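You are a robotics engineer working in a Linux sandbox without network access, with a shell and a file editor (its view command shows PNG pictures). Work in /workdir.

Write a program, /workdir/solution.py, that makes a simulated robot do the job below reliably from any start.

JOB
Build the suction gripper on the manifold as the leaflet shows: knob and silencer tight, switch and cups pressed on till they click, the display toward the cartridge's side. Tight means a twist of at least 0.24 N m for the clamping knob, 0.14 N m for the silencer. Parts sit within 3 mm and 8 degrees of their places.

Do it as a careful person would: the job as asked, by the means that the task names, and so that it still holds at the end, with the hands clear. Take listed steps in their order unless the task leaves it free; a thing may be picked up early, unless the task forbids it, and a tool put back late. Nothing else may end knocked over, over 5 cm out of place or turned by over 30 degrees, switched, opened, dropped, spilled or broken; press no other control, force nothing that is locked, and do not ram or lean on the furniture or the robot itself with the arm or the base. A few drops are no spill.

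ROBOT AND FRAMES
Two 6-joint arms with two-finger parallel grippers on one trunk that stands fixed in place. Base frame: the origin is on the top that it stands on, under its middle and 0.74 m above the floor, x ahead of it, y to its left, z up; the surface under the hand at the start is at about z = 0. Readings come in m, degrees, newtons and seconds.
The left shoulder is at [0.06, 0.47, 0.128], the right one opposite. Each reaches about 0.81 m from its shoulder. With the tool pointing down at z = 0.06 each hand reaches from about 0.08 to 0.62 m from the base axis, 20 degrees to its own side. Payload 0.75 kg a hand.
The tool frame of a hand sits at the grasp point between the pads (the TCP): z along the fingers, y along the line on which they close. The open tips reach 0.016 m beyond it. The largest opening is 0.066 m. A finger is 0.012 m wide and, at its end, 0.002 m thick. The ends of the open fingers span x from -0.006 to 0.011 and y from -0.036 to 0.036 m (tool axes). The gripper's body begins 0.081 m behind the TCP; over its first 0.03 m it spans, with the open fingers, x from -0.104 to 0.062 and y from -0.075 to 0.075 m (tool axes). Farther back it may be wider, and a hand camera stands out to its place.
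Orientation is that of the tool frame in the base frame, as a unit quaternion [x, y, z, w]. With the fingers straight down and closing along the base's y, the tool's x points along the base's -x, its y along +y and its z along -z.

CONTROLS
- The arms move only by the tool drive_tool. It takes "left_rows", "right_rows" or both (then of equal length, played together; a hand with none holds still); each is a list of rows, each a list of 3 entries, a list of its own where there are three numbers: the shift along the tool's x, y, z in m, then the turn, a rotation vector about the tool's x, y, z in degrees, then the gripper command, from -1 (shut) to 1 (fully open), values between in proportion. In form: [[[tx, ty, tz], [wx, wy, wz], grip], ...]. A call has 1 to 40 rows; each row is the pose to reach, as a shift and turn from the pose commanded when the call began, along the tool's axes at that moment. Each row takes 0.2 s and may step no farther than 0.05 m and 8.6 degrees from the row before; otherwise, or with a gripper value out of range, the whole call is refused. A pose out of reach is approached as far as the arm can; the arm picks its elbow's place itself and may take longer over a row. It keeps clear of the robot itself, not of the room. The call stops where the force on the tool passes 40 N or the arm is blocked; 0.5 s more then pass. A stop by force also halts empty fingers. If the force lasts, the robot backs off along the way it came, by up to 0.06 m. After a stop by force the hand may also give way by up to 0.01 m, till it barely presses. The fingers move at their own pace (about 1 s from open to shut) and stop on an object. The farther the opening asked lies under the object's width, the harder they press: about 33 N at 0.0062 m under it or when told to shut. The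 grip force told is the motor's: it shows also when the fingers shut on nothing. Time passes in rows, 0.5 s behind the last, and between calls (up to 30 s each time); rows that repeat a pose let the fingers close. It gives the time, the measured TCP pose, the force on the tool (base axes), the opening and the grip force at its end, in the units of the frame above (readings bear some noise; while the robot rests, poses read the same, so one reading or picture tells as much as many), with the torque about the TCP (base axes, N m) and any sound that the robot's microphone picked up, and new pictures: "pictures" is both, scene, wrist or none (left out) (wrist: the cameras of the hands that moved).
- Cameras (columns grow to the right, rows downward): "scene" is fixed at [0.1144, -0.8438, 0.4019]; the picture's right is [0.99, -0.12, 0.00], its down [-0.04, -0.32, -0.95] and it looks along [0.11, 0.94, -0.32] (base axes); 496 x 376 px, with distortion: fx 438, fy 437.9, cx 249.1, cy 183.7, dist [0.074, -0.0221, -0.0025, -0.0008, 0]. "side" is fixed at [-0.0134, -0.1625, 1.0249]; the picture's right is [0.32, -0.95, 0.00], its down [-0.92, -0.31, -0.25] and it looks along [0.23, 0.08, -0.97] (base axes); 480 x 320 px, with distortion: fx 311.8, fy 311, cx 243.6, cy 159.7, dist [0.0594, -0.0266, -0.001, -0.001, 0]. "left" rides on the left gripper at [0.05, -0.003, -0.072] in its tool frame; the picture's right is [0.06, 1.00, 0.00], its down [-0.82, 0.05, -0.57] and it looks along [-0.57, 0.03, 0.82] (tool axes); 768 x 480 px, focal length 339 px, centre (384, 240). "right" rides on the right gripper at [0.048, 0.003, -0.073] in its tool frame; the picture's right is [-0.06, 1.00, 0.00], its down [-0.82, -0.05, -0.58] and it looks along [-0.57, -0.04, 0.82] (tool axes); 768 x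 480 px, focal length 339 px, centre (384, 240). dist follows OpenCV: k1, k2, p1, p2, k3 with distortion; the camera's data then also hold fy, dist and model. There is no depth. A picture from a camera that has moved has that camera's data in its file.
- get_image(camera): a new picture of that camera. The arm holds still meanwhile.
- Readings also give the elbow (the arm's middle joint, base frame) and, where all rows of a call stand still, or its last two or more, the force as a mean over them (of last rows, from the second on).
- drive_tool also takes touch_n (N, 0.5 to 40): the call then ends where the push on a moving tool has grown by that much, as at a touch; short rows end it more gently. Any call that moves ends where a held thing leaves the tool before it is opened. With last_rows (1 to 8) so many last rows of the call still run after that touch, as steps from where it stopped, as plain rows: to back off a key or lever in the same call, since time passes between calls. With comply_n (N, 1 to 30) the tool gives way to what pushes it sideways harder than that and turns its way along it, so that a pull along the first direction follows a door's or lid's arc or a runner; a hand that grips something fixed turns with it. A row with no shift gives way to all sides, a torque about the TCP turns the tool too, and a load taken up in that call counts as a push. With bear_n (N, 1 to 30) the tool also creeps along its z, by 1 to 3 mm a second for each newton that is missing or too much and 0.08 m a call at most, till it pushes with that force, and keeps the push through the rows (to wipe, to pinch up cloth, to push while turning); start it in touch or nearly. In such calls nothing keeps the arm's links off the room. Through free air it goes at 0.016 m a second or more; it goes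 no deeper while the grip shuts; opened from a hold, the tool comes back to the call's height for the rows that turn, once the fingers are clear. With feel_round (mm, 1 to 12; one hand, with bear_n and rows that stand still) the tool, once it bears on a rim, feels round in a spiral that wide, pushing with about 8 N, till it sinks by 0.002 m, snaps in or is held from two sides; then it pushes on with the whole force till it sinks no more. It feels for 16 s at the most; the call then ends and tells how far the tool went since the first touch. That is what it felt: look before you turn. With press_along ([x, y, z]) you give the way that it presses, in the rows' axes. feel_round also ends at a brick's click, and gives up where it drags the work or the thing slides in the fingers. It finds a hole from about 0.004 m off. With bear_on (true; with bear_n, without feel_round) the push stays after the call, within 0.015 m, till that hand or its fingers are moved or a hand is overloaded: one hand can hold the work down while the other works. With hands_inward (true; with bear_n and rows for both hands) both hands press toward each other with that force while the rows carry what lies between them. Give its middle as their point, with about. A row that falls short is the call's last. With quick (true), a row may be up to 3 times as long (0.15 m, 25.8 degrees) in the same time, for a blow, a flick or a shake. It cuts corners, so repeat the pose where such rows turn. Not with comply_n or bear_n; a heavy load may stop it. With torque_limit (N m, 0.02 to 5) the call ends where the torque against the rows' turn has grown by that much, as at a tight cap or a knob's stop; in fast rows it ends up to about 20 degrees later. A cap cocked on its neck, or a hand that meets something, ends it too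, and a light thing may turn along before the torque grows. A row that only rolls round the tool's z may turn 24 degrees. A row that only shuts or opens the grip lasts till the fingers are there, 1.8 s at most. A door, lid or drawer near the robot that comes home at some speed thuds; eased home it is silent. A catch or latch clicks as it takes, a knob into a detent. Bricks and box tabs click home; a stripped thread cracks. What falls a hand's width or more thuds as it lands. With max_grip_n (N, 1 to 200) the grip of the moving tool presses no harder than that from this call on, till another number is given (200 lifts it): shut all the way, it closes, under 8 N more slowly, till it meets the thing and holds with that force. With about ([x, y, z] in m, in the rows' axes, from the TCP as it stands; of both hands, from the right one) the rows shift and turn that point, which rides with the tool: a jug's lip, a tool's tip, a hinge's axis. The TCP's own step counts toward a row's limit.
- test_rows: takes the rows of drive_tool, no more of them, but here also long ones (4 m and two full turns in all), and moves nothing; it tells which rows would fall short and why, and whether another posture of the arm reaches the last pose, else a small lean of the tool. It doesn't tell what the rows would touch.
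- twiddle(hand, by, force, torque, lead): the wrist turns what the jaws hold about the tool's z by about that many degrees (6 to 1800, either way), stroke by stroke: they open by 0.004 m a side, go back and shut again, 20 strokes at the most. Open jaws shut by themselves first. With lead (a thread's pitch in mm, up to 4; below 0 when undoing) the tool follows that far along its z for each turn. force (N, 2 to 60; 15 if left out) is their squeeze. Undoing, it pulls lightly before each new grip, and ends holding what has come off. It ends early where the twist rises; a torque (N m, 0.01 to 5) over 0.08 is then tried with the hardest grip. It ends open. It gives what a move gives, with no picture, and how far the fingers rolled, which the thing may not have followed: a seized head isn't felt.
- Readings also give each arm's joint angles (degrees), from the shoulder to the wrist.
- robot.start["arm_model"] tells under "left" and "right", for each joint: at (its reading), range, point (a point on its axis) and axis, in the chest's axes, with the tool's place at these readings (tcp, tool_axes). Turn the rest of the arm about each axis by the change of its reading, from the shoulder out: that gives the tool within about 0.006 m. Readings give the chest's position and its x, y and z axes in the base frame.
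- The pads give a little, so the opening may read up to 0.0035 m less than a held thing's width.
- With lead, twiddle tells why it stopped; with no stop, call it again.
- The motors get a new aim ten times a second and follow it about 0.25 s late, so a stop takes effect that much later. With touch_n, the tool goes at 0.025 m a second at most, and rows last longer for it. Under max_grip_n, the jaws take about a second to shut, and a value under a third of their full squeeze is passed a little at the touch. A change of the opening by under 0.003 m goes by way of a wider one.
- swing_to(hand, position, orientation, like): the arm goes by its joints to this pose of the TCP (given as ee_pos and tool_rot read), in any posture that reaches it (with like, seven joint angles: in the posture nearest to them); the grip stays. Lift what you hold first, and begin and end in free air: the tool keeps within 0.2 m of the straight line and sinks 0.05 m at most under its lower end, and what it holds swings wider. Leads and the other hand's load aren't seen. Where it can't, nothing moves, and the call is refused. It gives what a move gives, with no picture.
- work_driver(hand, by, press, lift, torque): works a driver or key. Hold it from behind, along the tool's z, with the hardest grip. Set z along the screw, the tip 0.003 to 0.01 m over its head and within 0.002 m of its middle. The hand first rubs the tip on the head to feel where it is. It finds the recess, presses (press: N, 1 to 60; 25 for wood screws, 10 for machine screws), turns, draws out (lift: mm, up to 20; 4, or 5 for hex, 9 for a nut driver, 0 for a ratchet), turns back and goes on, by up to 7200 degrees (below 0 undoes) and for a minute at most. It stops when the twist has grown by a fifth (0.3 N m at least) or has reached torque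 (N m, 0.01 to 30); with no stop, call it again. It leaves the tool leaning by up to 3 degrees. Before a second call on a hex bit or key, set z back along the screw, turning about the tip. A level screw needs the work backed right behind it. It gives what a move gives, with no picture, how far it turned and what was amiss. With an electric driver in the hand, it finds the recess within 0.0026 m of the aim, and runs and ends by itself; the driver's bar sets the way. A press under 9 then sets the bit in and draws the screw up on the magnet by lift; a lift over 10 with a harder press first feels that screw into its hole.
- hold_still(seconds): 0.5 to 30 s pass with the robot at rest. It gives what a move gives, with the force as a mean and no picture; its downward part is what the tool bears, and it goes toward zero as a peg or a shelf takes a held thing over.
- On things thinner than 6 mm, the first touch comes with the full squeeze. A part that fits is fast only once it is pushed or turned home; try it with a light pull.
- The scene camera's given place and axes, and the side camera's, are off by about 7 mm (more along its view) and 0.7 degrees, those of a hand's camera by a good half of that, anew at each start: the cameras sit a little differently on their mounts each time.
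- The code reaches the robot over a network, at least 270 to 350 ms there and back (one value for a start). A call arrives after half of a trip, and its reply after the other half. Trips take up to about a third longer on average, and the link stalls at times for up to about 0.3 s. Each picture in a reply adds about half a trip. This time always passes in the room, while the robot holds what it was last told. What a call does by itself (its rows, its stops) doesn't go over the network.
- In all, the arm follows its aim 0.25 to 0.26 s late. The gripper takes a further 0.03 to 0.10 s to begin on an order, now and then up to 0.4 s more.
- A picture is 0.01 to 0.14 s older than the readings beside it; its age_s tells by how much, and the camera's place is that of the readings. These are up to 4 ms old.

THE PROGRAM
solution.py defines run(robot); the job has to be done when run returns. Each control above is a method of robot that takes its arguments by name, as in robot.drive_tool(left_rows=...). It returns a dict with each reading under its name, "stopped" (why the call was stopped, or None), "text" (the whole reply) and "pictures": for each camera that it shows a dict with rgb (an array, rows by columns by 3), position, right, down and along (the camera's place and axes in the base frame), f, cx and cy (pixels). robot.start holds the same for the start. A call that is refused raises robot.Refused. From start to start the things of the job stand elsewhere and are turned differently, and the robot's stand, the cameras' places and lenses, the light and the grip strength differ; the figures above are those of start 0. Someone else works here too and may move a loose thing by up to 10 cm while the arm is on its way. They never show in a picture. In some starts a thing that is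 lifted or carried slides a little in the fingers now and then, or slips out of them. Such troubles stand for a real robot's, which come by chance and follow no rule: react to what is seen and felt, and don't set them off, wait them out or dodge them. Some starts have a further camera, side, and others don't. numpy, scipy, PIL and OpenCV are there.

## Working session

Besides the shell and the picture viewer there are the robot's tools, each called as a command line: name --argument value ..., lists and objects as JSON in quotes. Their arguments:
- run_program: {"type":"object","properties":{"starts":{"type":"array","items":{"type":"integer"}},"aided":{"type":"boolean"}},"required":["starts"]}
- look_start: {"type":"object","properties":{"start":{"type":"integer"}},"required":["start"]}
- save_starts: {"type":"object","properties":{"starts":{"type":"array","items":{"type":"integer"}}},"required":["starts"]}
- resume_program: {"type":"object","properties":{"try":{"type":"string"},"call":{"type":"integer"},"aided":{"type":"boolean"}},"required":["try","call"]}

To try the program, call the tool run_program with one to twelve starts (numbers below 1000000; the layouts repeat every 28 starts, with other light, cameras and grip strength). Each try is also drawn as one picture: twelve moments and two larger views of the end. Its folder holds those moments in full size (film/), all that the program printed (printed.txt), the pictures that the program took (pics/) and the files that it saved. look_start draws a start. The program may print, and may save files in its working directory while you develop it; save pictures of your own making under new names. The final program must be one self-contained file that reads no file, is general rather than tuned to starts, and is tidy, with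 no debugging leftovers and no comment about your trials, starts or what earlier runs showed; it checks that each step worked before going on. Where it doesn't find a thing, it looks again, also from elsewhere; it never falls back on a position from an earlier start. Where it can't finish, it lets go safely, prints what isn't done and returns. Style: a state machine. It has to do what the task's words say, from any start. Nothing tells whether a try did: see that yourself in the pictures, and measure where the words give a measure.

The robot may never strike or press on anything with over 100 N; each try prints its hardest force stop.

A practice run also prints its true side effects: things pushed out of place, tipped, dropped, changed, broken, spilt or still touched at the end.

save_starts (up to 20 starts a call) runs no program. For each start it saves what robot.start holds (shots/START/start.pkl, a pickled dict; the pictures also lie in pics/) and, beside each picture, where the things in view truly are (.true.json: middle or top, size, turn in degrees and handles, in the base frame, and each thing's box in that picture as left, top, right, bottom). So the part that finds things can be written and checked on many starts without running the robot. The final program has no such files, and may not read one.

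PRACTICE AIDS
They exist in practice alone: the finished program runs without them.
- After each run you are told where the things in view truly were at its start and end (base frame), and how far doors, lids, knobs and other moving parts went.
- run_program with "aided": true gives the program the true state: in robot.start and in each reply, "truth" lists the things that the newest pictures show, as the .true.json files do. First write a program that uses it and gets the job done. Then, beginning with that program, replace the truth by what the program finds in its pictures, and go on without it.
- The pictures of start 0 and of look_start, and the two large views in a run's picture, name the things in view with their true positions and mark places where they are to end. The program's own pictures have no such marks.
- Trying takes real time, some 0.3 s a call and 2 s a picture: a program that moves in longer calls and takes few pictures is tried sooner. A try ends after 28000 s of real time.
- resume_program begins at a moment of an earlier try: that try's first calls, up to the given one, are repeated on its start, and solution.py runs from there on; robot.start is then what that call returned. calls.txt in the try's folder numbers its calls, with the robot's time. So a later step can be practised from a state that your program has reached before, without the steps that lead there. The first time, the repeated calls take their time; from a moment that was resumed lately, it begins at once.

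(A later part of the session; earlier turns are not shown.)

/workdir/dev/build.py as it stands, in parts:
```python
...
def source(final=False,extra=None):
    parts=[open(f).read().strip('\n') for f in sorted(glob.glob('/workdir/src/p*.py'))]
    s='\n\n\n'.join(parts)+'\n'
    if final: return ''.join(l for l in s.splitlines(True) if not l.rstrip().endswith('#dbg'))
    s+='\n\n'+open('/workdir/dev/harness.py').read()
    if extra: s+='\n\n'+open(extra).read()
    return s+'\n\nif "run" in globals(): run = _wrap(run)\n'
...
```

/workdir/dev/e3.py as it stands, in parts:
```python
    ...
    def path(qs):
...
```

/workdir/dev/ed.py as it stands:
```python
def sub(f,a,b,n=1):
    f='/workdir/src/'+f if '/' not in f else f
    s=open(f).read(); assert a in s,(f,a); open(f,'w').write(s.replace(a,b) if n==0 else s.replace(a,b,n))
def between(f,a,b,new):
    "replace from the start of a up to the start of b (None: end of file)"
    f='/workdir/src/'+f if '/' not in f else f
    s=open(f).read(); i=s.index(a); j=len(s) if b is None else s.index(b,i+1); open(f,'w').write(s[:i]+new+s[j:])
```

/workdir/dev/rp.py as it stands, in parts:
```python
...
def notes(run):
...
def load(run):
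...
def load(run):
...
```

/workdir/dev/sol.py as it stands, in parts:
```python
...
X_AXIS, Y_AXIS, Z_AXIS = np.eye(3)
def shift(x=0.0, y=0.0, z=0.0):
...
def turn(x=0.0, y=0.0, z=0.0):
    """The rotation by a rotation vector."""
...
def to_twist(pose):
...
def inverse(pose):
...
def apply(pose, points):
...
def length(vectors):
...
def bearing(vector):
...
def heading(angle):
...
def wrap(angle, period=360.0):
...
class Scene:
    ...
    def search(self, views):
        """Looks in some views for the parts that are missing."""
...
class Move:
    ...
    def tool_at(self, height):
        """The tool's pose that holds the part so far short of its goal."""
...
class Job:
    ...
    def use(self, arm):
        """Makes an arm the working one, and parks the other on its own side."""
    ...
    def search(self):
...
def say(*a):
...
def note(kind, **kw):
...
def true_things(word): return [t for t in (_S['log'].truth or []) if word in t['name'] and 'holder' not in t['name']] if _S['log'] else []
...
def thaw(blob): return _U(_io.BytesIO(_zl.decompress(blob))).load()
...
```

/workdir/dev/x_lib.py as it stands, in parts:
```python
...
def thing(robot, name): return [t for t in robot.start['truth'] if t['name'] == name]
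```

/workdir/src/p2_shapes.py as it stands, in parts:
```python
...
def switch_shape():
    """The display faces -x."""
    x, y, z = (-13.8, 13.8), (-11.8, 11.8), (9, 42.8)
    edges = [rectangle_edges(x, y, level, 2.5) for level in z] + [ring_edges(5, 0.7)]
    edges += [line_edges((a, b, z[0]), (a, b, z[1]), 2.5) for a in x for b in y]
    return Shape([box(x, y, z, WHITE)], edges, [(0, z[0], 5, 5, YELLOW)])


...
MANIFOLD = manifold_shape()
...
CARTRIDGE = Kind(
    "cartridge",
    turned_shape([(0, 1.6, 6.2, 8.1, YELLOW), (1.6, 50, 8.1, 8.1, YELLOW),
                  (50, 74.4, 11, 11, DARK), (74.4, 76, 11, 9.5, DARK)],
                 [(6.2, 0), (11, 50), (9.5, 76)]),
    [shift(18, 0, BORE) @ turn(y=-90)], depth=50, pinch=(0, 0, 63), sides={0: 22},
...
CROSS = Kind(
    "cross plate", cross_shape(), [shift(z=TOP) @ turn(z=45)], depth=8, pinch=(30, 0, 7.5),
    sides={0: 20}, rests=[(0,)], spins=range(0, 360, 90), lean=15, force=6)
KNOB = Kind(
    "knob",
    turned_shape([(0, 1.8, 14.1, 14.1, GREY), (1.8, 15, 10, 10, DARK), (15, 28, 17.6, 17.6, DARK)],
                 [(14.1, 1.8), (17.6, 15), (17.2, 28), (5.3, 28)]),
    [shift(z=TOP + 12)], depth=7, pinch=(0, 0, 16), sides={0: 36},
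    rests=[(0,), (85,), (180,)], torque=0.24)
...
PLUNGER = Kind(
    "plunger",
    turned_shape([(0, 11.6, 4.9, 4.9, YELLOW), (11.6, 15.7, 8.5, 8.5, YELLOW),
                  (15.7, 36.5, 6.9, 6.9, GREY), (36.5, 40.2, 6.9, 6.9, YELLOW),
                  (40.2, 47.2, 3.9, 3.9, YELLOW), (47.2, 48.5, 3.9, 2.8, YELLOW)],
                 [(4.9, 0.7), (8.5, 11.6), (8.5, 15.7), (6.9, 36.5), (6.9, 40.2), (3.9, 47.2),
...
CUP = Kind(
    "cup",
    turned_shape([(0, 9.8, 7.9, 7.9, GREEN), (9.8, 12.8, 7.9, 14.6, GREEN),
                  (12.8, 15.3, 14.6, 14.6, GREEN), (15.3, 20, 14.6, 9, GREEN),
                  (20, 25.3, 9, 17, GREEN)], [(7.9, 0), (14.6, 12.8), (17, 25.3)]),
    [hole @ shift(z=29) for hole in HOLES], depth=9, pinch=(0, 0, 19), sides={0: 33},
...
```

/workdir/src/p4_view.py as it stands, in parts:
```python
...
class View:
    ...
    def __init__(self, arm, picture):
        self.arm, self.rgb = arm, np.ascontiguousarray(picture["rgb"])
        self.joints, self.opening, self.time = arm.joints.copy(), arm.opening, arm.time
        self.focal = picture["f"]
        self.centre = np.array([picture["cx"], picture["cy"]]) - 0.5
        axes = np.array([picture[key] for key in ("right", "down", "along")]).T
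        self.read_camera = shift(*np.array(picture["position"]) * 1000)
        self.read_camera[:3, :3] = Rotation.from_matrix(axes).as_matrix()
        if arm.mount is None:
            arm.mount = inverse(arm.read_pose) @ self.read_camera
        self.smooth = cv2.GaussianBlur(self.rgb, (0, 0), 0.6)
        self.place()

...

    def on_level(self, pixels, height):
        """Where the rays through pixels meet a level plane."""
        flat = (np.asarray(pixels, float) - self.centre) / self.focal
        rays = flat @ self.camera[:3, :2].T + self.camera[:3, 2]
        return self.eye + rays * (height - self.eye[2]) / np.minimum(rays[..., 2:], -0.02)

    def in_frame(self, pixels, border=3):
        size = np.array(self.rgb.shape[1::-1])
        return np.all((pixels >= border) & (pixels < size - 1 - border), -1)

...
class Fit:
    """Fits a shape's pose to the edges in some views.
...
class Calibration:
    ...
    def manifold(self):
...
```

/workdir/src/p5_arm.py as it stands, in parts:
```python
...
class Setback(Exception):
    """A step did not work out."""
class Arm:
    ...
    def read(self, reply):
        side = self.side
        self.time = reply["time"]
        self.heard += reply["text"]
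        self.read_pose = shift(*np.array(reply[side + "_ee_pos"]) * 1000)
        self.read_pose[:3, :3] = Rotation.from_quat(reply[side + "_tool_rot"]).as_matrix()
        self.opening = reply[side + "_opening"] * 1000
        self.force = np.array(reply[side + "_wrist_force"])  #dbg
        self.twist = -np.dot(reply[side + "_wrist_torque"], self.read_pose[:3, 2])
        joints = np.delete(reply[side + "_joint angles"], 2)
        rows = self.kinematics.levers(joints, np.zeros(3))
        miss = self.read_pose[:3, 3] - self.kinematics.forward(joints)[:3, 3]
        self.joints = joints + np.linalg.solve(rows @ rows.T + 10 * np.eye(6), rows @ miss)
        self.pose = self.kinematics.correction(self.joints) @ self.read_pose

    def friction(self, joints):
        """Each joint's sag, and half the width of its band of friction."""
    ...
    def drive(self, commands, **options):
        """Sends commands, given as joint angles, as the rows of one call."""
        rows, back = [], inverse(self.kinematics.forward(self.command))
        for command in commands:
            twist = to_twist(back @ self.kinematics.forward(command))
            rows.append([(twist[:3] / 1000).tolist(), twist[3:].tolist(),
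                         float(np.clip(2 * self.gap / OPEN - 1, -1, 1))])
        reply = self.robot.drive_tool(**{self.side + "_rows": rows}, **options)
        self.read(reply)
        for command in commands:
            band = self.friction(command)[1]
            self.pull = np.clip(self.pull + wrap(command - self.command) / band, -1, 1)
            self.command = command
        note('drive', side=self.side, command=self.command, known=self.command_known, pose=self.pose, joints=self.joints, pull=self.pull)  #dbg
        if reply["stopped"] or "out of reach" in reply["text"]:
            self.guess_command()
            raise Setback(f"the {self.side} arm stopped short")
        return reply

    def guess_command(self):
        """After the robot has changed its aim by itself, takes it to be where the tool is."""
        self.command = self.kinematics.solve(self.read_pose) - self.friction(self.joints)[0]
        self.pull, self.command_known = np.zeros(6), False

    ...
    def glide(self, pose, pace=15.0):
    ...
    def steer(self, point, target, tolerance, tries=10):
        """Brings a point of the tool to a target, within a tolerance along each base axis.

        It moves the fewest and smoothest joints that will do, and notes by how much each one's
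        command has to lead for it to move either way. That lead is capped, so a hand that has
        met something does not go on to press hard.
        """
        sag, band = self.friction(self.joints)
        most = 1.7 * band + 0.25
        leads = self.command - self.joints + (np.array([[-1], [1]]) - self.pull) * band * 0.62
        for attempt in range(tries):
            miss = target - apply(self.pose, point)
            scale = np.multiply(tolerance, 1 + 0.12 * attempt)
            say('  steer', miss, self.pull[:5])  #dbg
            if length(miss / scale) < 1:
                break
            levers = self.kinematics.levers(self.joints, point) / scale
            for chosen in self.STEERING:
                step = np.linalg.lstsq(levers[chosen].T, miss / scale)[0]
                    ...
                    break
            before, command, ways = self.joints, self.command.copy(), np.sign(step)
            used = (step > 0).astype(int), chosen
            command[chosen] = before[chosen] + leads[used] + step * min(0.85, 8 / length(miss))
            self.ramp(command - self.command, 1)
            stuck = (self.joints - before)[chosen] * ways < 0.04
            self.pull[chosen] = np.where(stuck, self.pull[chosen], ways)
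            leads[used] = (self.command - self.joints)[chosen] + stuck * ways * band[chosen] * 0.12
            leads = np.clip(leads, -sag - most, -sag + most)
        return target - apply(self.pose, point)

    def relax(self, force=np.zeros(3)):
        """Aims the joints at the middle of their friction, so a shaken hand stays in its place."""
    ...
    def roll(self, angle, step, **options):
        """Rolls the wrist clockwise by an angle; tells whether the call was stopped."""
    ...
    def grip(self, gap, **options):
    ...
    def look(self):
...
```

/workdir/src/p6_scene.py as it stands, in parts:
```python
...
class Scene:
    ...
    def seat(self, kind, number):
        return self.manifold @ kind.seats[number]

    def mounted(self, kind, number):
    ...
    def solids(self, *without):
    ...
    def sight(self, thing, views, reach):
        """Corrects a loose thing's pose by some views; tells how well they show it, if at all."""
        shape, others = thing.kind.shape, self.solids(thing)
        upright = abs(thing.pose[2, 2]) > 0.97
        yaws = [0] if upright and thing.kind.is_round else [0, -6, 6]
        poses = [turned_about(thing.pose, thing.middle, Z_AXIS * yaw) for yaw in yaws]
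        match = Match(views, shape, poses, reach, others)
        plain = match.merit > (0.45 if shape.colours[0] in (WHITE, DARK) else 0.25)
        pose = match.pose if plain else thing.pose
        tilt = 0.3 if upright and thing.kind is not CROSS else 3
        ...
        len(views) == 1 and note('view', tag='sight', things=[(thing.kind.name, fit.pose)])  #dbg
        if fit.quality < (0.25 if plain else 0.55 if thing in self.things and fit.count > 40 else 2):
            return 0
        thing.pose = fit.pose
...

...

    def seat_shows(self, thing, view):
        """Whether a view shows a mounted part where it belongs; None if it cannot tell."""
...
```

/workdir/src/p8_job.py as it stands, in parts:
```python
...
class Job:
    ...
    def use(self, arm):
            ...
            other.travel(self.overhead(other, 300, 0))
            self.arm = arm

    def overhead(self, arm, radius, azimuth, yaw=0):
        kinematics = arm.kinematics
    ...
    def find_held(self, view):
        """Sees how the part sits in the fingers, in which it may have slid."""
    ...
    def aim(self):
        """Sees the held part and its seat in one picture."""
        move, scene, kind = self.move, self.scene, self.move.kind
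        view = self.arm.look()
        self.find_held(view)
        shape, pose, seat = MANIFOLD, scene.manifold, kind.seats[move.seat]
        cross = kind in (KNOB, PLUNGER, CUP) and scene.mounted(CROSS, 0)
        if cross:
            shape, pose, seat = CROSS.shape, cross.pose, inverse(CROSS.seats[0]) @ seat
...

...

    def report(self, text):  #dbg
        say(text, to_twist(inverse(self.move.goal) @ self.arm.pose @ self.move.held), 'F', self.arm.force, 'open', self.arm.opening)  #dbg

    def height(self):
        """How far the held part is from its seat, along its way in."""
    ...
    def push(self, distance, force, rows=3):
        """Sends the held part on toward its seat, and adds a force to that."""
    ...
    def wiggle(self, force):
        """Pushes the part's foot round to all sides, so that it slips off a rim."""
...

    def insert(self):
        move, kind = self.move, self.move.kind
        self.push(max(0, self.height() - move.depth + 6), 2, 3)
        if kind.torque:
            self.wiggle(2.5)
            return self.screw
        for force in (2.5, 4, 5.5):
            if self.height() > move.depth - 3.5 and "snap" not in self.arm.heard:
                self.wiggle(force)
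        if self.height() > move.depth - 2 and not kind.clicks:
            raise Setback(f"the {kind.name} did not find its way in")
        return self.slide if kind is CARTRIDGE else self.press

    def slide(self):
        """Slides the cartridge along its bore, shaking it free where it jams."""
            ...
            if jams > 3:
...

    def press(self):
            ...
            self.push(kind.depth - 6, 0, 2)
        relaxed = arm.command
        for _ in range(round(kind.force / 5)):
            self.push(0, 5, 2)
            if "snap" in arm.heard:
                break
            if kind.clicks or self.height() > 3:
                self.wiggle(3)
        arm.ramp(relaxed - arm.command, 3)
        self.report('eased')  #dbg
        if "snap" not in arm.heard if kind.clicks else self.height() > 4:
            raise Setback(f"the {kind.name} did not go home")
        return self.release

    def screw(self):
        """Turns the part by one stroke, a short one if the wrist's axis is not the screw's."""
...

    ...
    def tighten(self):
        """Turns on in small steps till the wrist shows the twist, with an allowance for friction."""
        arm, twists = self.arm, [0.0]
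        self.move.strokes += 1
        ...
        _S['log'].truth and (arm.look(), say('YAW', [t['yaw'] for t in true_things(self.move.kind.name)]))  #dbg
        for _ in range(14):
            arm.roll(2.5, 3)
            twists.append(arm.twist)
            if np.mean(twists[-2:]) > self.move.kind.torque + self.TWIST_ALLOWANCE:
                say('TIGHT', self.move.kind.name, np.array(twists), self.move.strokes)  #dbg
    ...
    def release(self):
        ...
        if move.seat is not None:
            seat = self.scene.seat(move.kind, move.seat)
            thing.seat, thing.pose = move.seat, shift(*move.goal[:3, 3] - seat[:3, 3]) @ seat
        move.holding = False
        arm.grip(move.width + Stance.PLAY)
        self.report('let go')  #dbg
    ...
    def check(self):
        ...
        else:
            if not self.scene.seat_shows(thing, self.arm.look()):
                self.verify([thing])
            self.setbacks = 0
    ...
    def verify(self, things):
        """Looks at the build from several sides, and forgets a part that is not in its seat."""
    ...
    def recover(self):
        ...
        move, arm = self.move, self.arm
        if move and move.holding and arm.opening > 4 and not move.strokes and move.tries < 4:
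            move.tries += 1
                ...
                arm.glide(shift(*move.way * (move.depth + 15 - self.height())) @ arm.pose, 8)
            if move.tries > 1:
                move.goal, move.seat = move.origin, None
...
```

```bash
cd /workdir/dev && cat > /tmp/e.py <<'EOF'
import sys; sys.path.insert(0,'/workdir/dev')
from ed import *
sub('p2_shapes.py','(-13.8, 13.8), (-11.8, 11.8), (9, 42.8)','(-13.6, 13.6), (-11.6, 11.6), (10.2, 43)')
# arm
between('p5_arm.py','''        for command in commands:
            band = self.friction(command)[1]''','''    def guess_command''','''        moved = np.any(np.array(commands) != self.command)
        for command in commands:
            band = self.friction(command)[1]
            self.pull = np.clip(self.pull + wrap(command - self.command) / band, -1, 1)
            self.command = command
        note('drive', side=self.side, command=self.command, known=self.command_known, pose=self.pose, joints=self.joints, pull=self.pull)  #dbg
        if reply["stopped"] or "out of reach" in reply["text"]:
            self.guess_command()
            if moved:
                raise Setback(f"the {self.side} arm stopped short")
        return reply

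''')
sub('p5_arm.py','''        most = 1.7 * band + 0.25
        leads = self.command - self.joints + (np.array([[-1], [1]]) - self.pull) * band * 0.62
''','''        lead, most = self.command - self.joints, 1.7 * band + 0.25
        idle = np.clip(-sag, lead - band, lead + band)
        leads = lead + (np.array([[-1], [1]]) - self.pull) * band * 0.62
''')
sub('p5_arm.py','''np.clip(leads, -sag - most, -sag + most)''','''np.clip(leads, idle - most, idle + most)''')
sub('p5_arm.py','''        self.time = reply["time"]
''','')
sub('p4_view.py','''self.joints, self.opening, self.time = arm.joints.copy(), arm.opening, arm.time''','''self.joints, self.opening = arm.joints.copy(), arm.opening''')
between('p4_view.py','    def on_level(','    def in_frame(','')
# scene
sub('p6_scene.py','''        return self.manifold @ kind.seats[number]
''','''        cross = kind in (PLUNGER, CUP) and self.mounted(CROSS, 0)
        frame = cross.pose @ inverse(CROSS.seats[0]) if cross else self.manifold
        return frame @ kind.seats[number]
''')
sub('p6_scene.py','''        if fit.quality < (0.25 if plain else 0.55 if thing in self.things and fit.count > 40 else 2):
            return 0''','''        if fit.quality < 0.25 or not (plain or fit.quality > 0.55 and fit.count > 40 * len(views)):
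            return 0''')
sub('p6_scene.py','''    def seat_shows(''','''    def see_seat(self, kind, number, view):
        """Where a view shows a seat, going by the manifold or by the part that bears it."""
        bearer = (self.mounted(PLUNGER, number) if kind is CUP else
                  self.mounted(CROSS, 0) if kind in (KNOB, PLUNGER) else None)
        shape, pose = (bearer.kind.shape, bearer.pose) if bearer else (MANIFOLD, self.manifold)
        seat, others = self.seat(kind, number), self.solids(bearer or MANIFOLD)
        mouth = shift(*apply(seat, Z_AXIS * kind.depth))
        offsets = [np.zeros(3), *heading(np.arange(4) * 90) * 2]
        fits = [Fit([view], shape, shift(*offset) @ pose, mouth, (2, 2, 0.5, 0.3, 0.3, 1), others,
                    (8, 5, 3, 2)) for offset in offsets]
        fit = max(fits, key=lambda fit: fit.quality - length((fit.pose - pose)[:3, 3]) / 40)
        say('base', fit.quality, fit.count, to_twist(inverse(mouth) @ fit.pose @ inverse(pose) @ mouth), np.array([f.quality for f in fits]))  #dbg
        note('view', tag='base', things=[(bearer.kind.name if bearer else 'manifold', fit.pose)])  #dbg
        return fit.pose @ inverse(pose) @ seat if fit.quality > 0.45 else seat

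    def see_cross(self, view):
        """Notes how far the cross plate has turned within its play on the boss."""
        cross = self.mounted(CROSS, 0)
        fit = Fit([view], CROSS.shape, cross.pose, cross.pose, (2, 2, 1, 0.3, 0.3, 3),
                  self.solids(cross), (10, 8, 5, 3, 2))
        say('cross', fit.quality, fit.count, fit.twist)  #dbg
        if fit.quality > 0.6 and fit.count > 60:
            cross.pose = cross.pose @ turn(z=fit.twist[5])

    def seat_shows(''')
# job
sub('p8_job.py','''            self.arm = arm

    def overhead''','''        self.arm, arm.command_known = arm, False

    def overhead''')
between('p8_job.py','''        move, scene, kind = self.move, self.scene, self.move.kind
        view = self.arm.look()''','''    def report(''','''        move, view = self.move, self.arm.look()
        self.find_held(view)
        seat = self.scene.see_seat(move.kind, move.seat, view)
        spin = bearing((inverse(seat) @ move.goal)[:3, 0])
        move.goal = seat @ turn(z=spin if move.kind.is_round else 90 * round(spin / 90))

    def align(self):
        """Brings the held part in line with its seat, just short of touching it."""
        move, arm, way = self.move, self.arm, abs(self.move.way)
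        self.aim()
        arm.glide(move.tool_at(move.depth + 8), 6)
        arm.steer(move.foot, apply(move.goal, Z_AXIS * (move.depth + 7)), 1.2 + 1.5 * way)
        self.aim()
        target = apply(move.goal, Z_AXIS * (move.depth + 3.5))
        for tolerance in (0.9, 1.2, 2):
            arm.steer(move.foot, target, 0.5 + 1.2 * way, tries=12)
            arm.relax()
            self.report('aligned')  #dbg
            if length((target - apply(arm.pose, move.foot)) * (1 - way)) < tolerance:
                return self.insert
        raise Setback(f"the {move.kind.name} did not come in line with its seat")

''')
between('p8_job.py','''    def insert(self):''','''    def slide(self):''','''    def insert(self):
        """Sets the part into the mouth of its seat, with a light push."""
        kind = self.move.kind
        entered = kind.depth - (0.8 if kind.torque else 3.5)
        self.push(max(0, self.height() - kind.depth + 6), 2, 3)
        for force in (2.5, 4, 5.5):
            if self.height() > entered and "snap" not in self.arm.heard:
                self.wiggle(force)
        if self.height() > entered + 1 and "snap" not in self.arm.heard:
            raise Setback(f"the {kind.name} did not find its way in")
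        return self.screw if kind.torque else self.slide if kind is CARTRIDGE else self.press

''')
between('p8_job.py','''        relaxed = arm.command''','''    def screw(self):''','''        for _ in range(round(kind.force / 5)):
            if "snap" in arm.heard:
                break
            self.push(0, 5, 2)
            if "snap" not in arm.heard and (kind.clicks or self.height() > 2):
                self.wiggle(3)
        if "snap" not in arm.heard if kind.clicks else kind.force and self.height() > 4:
            raise Setback(f"the {kind.name} did not go home")
        return self.release

''')
sub('p2_shapes.py','lean=15, force=6)','lean=15)')
sub('p8_job.py','''            seat = self.scene.seat(move.kind, move.seat)
            thing.seat, thing.pose = move.seat, shift(*move.goal[:3, 3] - seat[:3, 3]) @ seat
        move.holding = False
''','''            thing.seat, thing.pose = move.seat, self.scene.seat(move.kind, move.seat)
        move.holding = False
        arm.relax()
        self.report('eased')  #dbg
''')
sub('p8_job.py','''            if not self.scene.seat_shows(thing, self.arm.look()):
                self.verify([thing])''','''            view = self.arm.look()
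            if self.scene.mounted(CROSS, 0):
                self.scene.see_cross(view)
            if not self.scene.seat_shows(thing, view):
                self.verify([thing])''')
sub('p8_job.py','and move.tries < 4:','and move.tries < 5:'); sub('p8_job.py','if move.tries > 1:','if move.tries > 2:')
EOF
python3 /tmp/e.py; cat > x_torque.py <<'EOF'
def go(job):
    arm = job.arm; name = job.move.kind.name
    arm.relax()
    def step(a):
        arm.roll(a, 3); t = arm.twist; arm.look(); T = true_things(name)[0]
        say('CURVE', round(arm.kinematics.sign * arm.joints[5], 1), t, arm.twist, T['yaw'], T['centre'][2])
        return t
    for i in range(18):
        if step(2.5) > 0.6: break
    arm.grip(job.move.width + 14); arm.look(); say('CURVE open', true_things(name)[0]['yaw']); arm.relax(); arm.grip(0)
    for i in range(24): step(-2.5)
    arm.grip(job.move.width + 14)
EOF
python3 build.py resume 015_start56 326 x_torque.py
```

```text
tighten
1995 lines
```

resume_program --try "015_start56" --call 326 --aided true

```text
start 56: the program ran to its end; ended at 822 s after 90 calls; force stops 0; side effects: none; picture: runs/016_start56/film.png
truly, at the start (base frame, m): ejector cartridge middle [0.282, 0.19, 0.01], turned 74.0 degrees; cross plate middle [0.368, 0.269, 0.006], turned -20.0 degrees; spring plunger middle [0.187, -0.094, 0.025], turned -108.0 degrees; spring plunger middle [0.241, -0.284, 0.025], turned 174.0 degrees; spring plunger middle [0.38, -0.308, 0.025], turned -121.0 degrees; spring plunger middle [0.11, -0.068, 0.025], turned 43.0 degrees; clamping knob middle [0.192, -0.329, 0.014], turned -107.0 degrees; silencer middle [0.325, 0.131, 0.033], turned 67.0 degrees; vacuum switch middle [0.174, 0.36, 0.014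], turned -7.0 degrees; suction cup middle [0.401, 0.004, 0.013], turned -135.0 degrees; suction cup middle [0.1, 0.083, 0.013], turned 19.0 degrees; suction cup middle [0.247, -0.109, 0.013], turned -89.0 degrees; suction cup middle [0.417, -0.096, 0.013], turned -95.0 degrees; plunger holder middle [0.29, -0.24, 0.008], turned -90.0 degrees; leaflet middle [0.585, 0.034, 0.133], turned -90.0 degrees; fittings holder middle [0.192, 0.24, 0.012], turned -102.0 degrees
truly, at the end (base frame, m): ejector cartridge middle [0.31, 0.0, 0.039], turned -90.0 degrees; cross plate middle [0.33, 0.001, 0.064], turned -45.0 degrees; spring plunger middle [0.187, -0.094, 0.025], turned -108.0 degrees; spring plunger middle [0.241, -0.284, 0.025], turned 174.0 degrees; spring plunger middle [0.38, -0.308, 0.025], turned -121.0 degrees; spring plunger middle [0.11, -0.068, 0.025], turned 43.0 degrees; clamping knob middle [0.33, 0.0, 0.084], turned -118.0 degrees; silencer middle [0.33, -0.053, 0.083], turned 81.0 degrees; vacuum switch middle [0.174, 0.36, 0.014], turned -7.0 degrees; suction cup middle [0.427, 0.075, 0.013], turned -132.0 degrees; suction cup middle [0.1, 0.083, 0.013], turned 19.0 degrees; suction cup middle [0.247, -0.109, 0.013], turned -89.0 degrees; suction cup middle [0.417, -0.096, 0.013], turned -95.0 degrees; plunger holder middle [0.29, -0.24, 0.008], turned -90.0 degrees; leaflet middle [0.585, 0.034, 0.133], turned -90.0 degrees; fittings holder middle [0.192, 0.24, 0.012], turned -102.0 degrees
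```

```bash
cd /workdir && grep -E "CURVE|>>" runs/016*/dbg.txt | cut -c1-150
```

```text
[3 720s] CURVE -106.1 0.15 0.08 34.0 0.08
[5 722s] CURVE -104.6 0.21 0.19 33.0 0.08
[7 724s] CURVE -102.0 0.23 0.23 31.0 0.08
[9 726s] CURVE -99.9 0.25 0.25 29.0 0.08
[11 729s] CURVE -97.5 0.27 0.23 27.0 0.08
[13 731s] CURVE -94.6 0.27 0.25 24.0 0.08
[15 734s] CURVE -92.3 0.27 0.25 22.0 0.08
[17 736s] CURVE -90.4 0.32 0.29 22.0 0.08
[19 738s] CURVE -88.1 0.39 0.39 22.0 0.08
[21 741s] CURVE -86.3 0.46 0.47 22.0 0.08
[23 743s] CURVE -83.9 0.49 0.52 22.0 0.08
[25 745s] CURVE -81.4 0.53 0.53 22.0 0.08
[27 748s] CURVE -78.8 0.54 0.46 22.0 0.08
[29 750s] CURVE -75.7 0.45 0.4 22.0 0.08
[31 752s] CURVE -72.9 0.44 0.41 22.0 0.08
[33 754s] CURVE -70.5 0.36 0.39 22.0 0.08
[35 757s] CURVE -68.0 0.38 0.37 22.0 0.08
[37 759s] CURVE -65.9 0.42 0.41 22.0 0.08
[39 762s] CURVE open 22.0
[43 767s] CURVE -65.7 -0.27 -0.2 23.0 0.08
[45 769s] CURVE -68.1 -0.25 -0.25 25.0 0.08
[47 772s] CURVE -70.7 -0.23 -0.23 27.0 0.08
[49 774s] CURVE -73.2 -0.28 -0.22 29.0 0.08
[51 776s] CURVE -75.9 -0.21 -0.19 32.0 0.08
[53 779s] CURVE -78.6 -0.18 -0.22 35.0 0.08
[55 781s] CURVE -81.2 -0.18 -0.19 37.0 0.08
[57 783s] CURVE -84.1 -0.14 -0.18 40.0 0.08
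[59 786s] CURVE -86.7 -0.08 -0.09 43.0 0.08
[61 788s] CURVE -89.1 -0.07 -0.08 45.0 0.08
[63 790s] CURVE -92.0 -0.07 -0.04 48.0 0.08
[65 792s] CURVE -94.6 -0.03 -0.05 51.0 0.08
[67 795s] CURVE -97.2 -0.01 -0.04 53.0 0.08
[69 797s] CURVE -99.7 -0.02 -0.05 56.0 0.08
[71 800s] CURVE -102.1 -0.05 -0.04 58.0 0.08
[73 802s] CURVE -104.8 0.01 -0.01 61.0 0.08
[75 804s] CURVE -107.0 -0.06 -0.08 63.0 0.08
[77 806s] CURVE -109.7 0.01 -0.03 66.0 0.08
[79 809s] CURVE -112.1 -0.04 -0.01 68.0 0.08
[81 811s] CURVE -114.6 -0.07 -0.03 71.0 0.08
[83 814s] CURVE -117.4 -0.04 -0.02 73.0 0.08
[85 816s] CURVE -119.7 -0.04 -0.02 76.0 0.08
[87 818s] CURVE -122.2 -0.02 -0.07 78.0 0.08
[89 820s] CURVE -124.7 -0.0 -0.06 81.0 0.08
```

```bash
cd /workdir/dev
python3 - <<'EOF'
import glob,re,numpy as np
for d in sorted(glob.glob('/workdir/runs/015*')):
    o={}
    for l in open(d+'/dbg.txt'):
        if 'STATE' in l and len(l.split())>4: st,k=l.split()[3:5]
        m=re.search(r'roll (\S+) .* T (\S+)',l)
        if m and st=='screw': o.setdefault((k,float(m[1])>0),[]).append(float(m[2]))
    print(d[-2:],{k[0][:3]+'+-'[not k[1]]:round(float(np.median(v)),3) for k,v in o.items()})
EOF
cat > t38.py <<'EOF'
# see_seat on logged aim pictures: compare with where the part then truly sat (arm reading after snap) and the old estimate
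from rp import *
import sys
for s in sys.argv[1:]:
    run=f'015_start{s}'; L,arms,V,M=load(run); N=notes(run); byn={v.n:v for v in V}; o=[]
    for n,k,kw in N:
        if k=='state': st=kw
        if k=='view' and kw['tag']=='base':
            j=thaw(st['job']); m=j.move; sc=j.scene
            for t in sc.things:
                if t.seat is not None: t.pose=sc.manifold@t.kind.seats[t.seat]
            out=[]; S.say=lambda *a: out.append(a)
            seat=sc.see_seat(m.kind,m.seat,byn[n]); nm,p=kw['things'][0]
            old=p@(inverse(CROSS.seats[0]) if nm!='manifold' else np.eye(4))@m.kind.seats[m.seat]
            d=apply(seat,Z_AXIS*m.kind.depth)-apply(old,Z_AXIS*m.kind.depth); d=d@turn(z=bearing(byn[n].eye-seat[:3,3]))[:3,:3]
            if m.kind is CUP or length(d)>.8: o.append('%s%d q%.2f/%d (%.1f %.1f %.1f)'%(m.kind.name[:2],n,out[0][1],out[0][2],*d))
    print(s,' '.join(o)); load.cache_clear()
EOF
python3 build.py; (python3 t38.py 56 57 58 59 60 > /tmp/a1 & python3 t38.py 61 62 63 64 65 > /tmp/a2; wait); cat /tmp/a1 /tmp/a2
```

```text
56 {'kno+': 0.06, 'kno-': 0.015, 'sil+': 0.015, 'sil-': 0.0}
57 {'kno+': 0.05, 'kno-': 0.015, 'sil+': 0.02, 'sil-': 0.015}
58 {'kno+': 0.04, 'kno-': -0.01, 'sil+': 0.05, 'sil-': 0.005}
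59 {'kno+': 0.05, 'kno-': 0.01, 'sil+': 0.045, 'sil-': 0.01}
60 {'kno+': 0.035, 'kno-': 0.015, 'sil+': 0.025, 'sil-': -0.005}
61 {'kno+': 0.07, 'kno-': 0.0, 'sil+': 0.03, 'sil-': 0.0}
62 {'kno+': 0.05, 'kno-': -0.02, 'sil+': 0.035, 'sil-': 0.015}
63 {'kno+': 0.025, 'kno-': 0.005, 'sil+': 0.045, 'sil-': 0.0}
64 {'kno+': 0.05, 'kno-': -0.01, 'sil+': 0.01, 'sil-': 0.015}
65 {'kno+': 0.04, 'kno-': -0.005, 'sil+': 0.025, 'sil-': 0.005}
66 {'kno+': 0.035, 'kno-': -0.005}
67 {'kno+': 0.03, 'kno-': 0.0, 'sil+': 0.02, 'sil-': 0.02}
1977 lines
56 cu553 q0.86/81 (0.1 -0.2 -0.0) cu555 q0.66/81 (-0.0 -0.4 -0.3) cu579 q0.91/85 (-0.0 0.1 -0.2) cu581 q0.65/83 (0.1 -0.0 -0.2) cu609 q0.87/81 (0.3 0.1 0.2) cu612 q0.79/81 (0.1 -0.0 0.1) cu636 q0.87/83 (0.1 -0.1 0.4) cu639 q0.71/83 (-0.2 0.0 0.2)
57 cu632 q0.87/83 (-0.2 0.3 -0.6) cu634 q0.62/81 (-0.4 0.3 -0.8) cu660 q0.91/81 (0.3 -0.0 0.4) cu663 q0.73/81 (0.3 0.0 0.2) cu702 q0.89/81 (-0.6 -0.1 -0.2) cu705 q0.77/83 (-0.7 -0.1 -0.4) cu733 q0.89/73 (-0.6 -0.3 0.0) cu738 q0.80/82 (-0.7 -0.2 -0.2)
58 pl462 q0.62/88 (0.2 -1.1 -0.2) cu486 q0.86/83 (0.3 -0.1 0.2) cu488 q0.69/81 (0.2 -0.0 0.1) cu513 q0.86/81 (0.1 0.4 0.4) cu519 q0.81/81 (-0.1 0.5 0.2) cu556 q0.84/81 (-0.5 0.4 0.1) cu558 q0.76/83 (-0.8 0.4 -0.2) cu579 q0.91/81 (-0.7 0.2 -0.0) cu581 q0.83/83 (-0.8 0.2 -0.2)
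59 cr199 q0.39/155 (-1.0 -0.2 -0.6) pl601 q0.77/73 (-1.5 -0.4 -1.3) pl647 q0.66/69 (-0.5 0.2 -0.9) pl673 q0.72/77 (-1.7 2.9 -0.2) pl675 q0.61/71 (-1.8 3.1 -0.8) cu712 q0.84/81 (-0.1 -0.3 -0.1) cu716 q0.78/81 (-0.1 -0.2 -0.3) cu743 q0.90/82 (0.1 0.1 0.0) cu745 q0.73/81 (-0.0 0.2 -0.1) cu784 q0.79/82 (-0.7 0.2 -0.6) cu786 q0.66/81 (-0.4 0.2 -0.4) cu808 q0.86/89 (-1.5 4.1 -0.1) cu810 q0.43/82 (0.7 0.9 -0.7) cu829 q0.95/20 (-2.0 4.5 -0.3) cu832 q0.69/29 (-1.5 3.2 -0.6) cu870 q0.71/88 (-1.2 3.7 -0.9) cu874 q0.29/85 (0.8 0.9 -0.7)
60 ca124 q0.89/65 (-1.0 -0.0 -0.1) sw345 q0.48/41 (-2.6 -0.1 -0.0) cu477 q0.82/85 (0.1 -0.2 -0.5) cu479 q0.71/83 (-0.0 -0.2 -0.6) cu502 q0.77/83 (0.4 0.2 -0.0) cu505 q0.57/81 (-1.0 0.3 -0.6) cu528 q0.83/85 (-0.2 0.4 0.0) cu530 q0.62/83 (-0.6 0.3 -0.6) cu553 q0.77/83 (1.5 0.5 0.5) cu556 q0.64/81 (1.3 0.5 0.1) cu581 q0.83/36 (1.1 0.8 0.1) cu585 q0.83/50 (1.3 0.5 -0.1)
61 cu675 q0.85/81 (0.4 -0.2 0.8) cu680 q0.74/81 (-0.1 0.1 -0.5) cu704 q0.88/83 (-0.3 -0.0 0.1) cu706 q0.79/81 (-0.1 -0.0 0.2) cu732 q0.80/73 (-0.6 -0.2 -0.2) cu734 q0.84/81 (-0.5 -0.3 -0.1) cu757 q0.90/85 (-0.4 -0.1 -0.1) cu763 q0.70/81 (0.8 -0.0 0.1)
62 cr172 q0.42/158 (0.6 -0.2 0.6) cu519 q0.94/83 (-0.1 -0.2 0.2) cu521 q0.96/81 (-0.2 -0.2 0.4) cu549 q0.91/81 (0.1 -0.1 0.4) cu551 q0.76/81 (0.0 -0.1 -0.0) cu575 q0.83/81 (-0.3 -0.2 0.0) cu578 q0.75/81 (-0.8 -0.1 -0.2) cu609 q0.87/85 (0.2 -0.3 -0.2) cu611 q0.65/81 (0.2 0.0 0.3)
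63 cu576 q0.82/82 (0.4 0.0 0.0) cu579 q0.63/82 (0.3 -0.1 -0.3) cu603 q0.87/84 (0.6 0.1 0.8) cu606 q0.67/81 (0.5 0.2 0.3) cu633 q0.88/84 (-0.7 0.4 0.0) cu635 q0.74/81 (-0.5 0.4 0.2) cu661 q0.82/83 (0.9 -0.0 0.9) cu663 q0.72/81 (0.9 -0.2 0.5) cu687 q0.81/36 (0.5 0.0 0.7) cu689 q0.83/71 (0.3 -0.0 0.1)
64 ca166 q0.83/60 (-0.8 0.1 -0.2) cu560 q0.83/84 (-0.4 -0.2 -0.1) cu562 q0.69/81 (-0.5 -0.2 -0.3) cu592 q0.85/84 (0.3 0.0 0.5) cu594 q0.72/83 (0.4 0.1 0.3) cu617 q0.82/81 (-0.0 0.3 -0.1) cu619 q0.68/81 (-0.1 0.3 -0.0) cu653 q0.85/82 (0.8 -0.5 0.2) cu655 q0.75/81 (-0.3 -0.5 0.1)
65 cr168 q0.43/128 (0.4 0.7 0.3) cr170 q0.43/123 (0.0 0.8 0.2) pl488 q0.63/68 (1.1 -0.2 0.5) cu514 q0.92/83 (-0.0 -0.2 0.0) cu516 q0.90/81 (-0.0 -0.1 0.1) cu545 q0.85/83 (-0.0 0.2 0.5) cu548 q0.74/81 (-0.1 0.3 0.2) cu579 q0.90/81 (-0.5 -0.3 0.1) cu583 q0.73/83 (-0.8 -0.4 -0.4) cu616 q0.95/83 (-0.1 0.0 0.5) cu618 q0.86/81 (-0.2 0.2 0.3)
```

```bash
cd /workdir/dev && cat > /tmp/e.py <<'EOF'
import sys; sys.path.insert(0,'/workdir/dev')
from ed import *
sub('p8_job.py','arm, twists = self.arm, [0.0]','arm, twists = self.arm, [0.0, 0.0]')
sub('p8_job.py','for _ in range(14):','for _ in range(18):')
sub('p8_job.py','twists[-2:]','twists[-3:]')
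EOF
python3 /tmp/e.py; python3 build.py
```

```text
1977 lines
```

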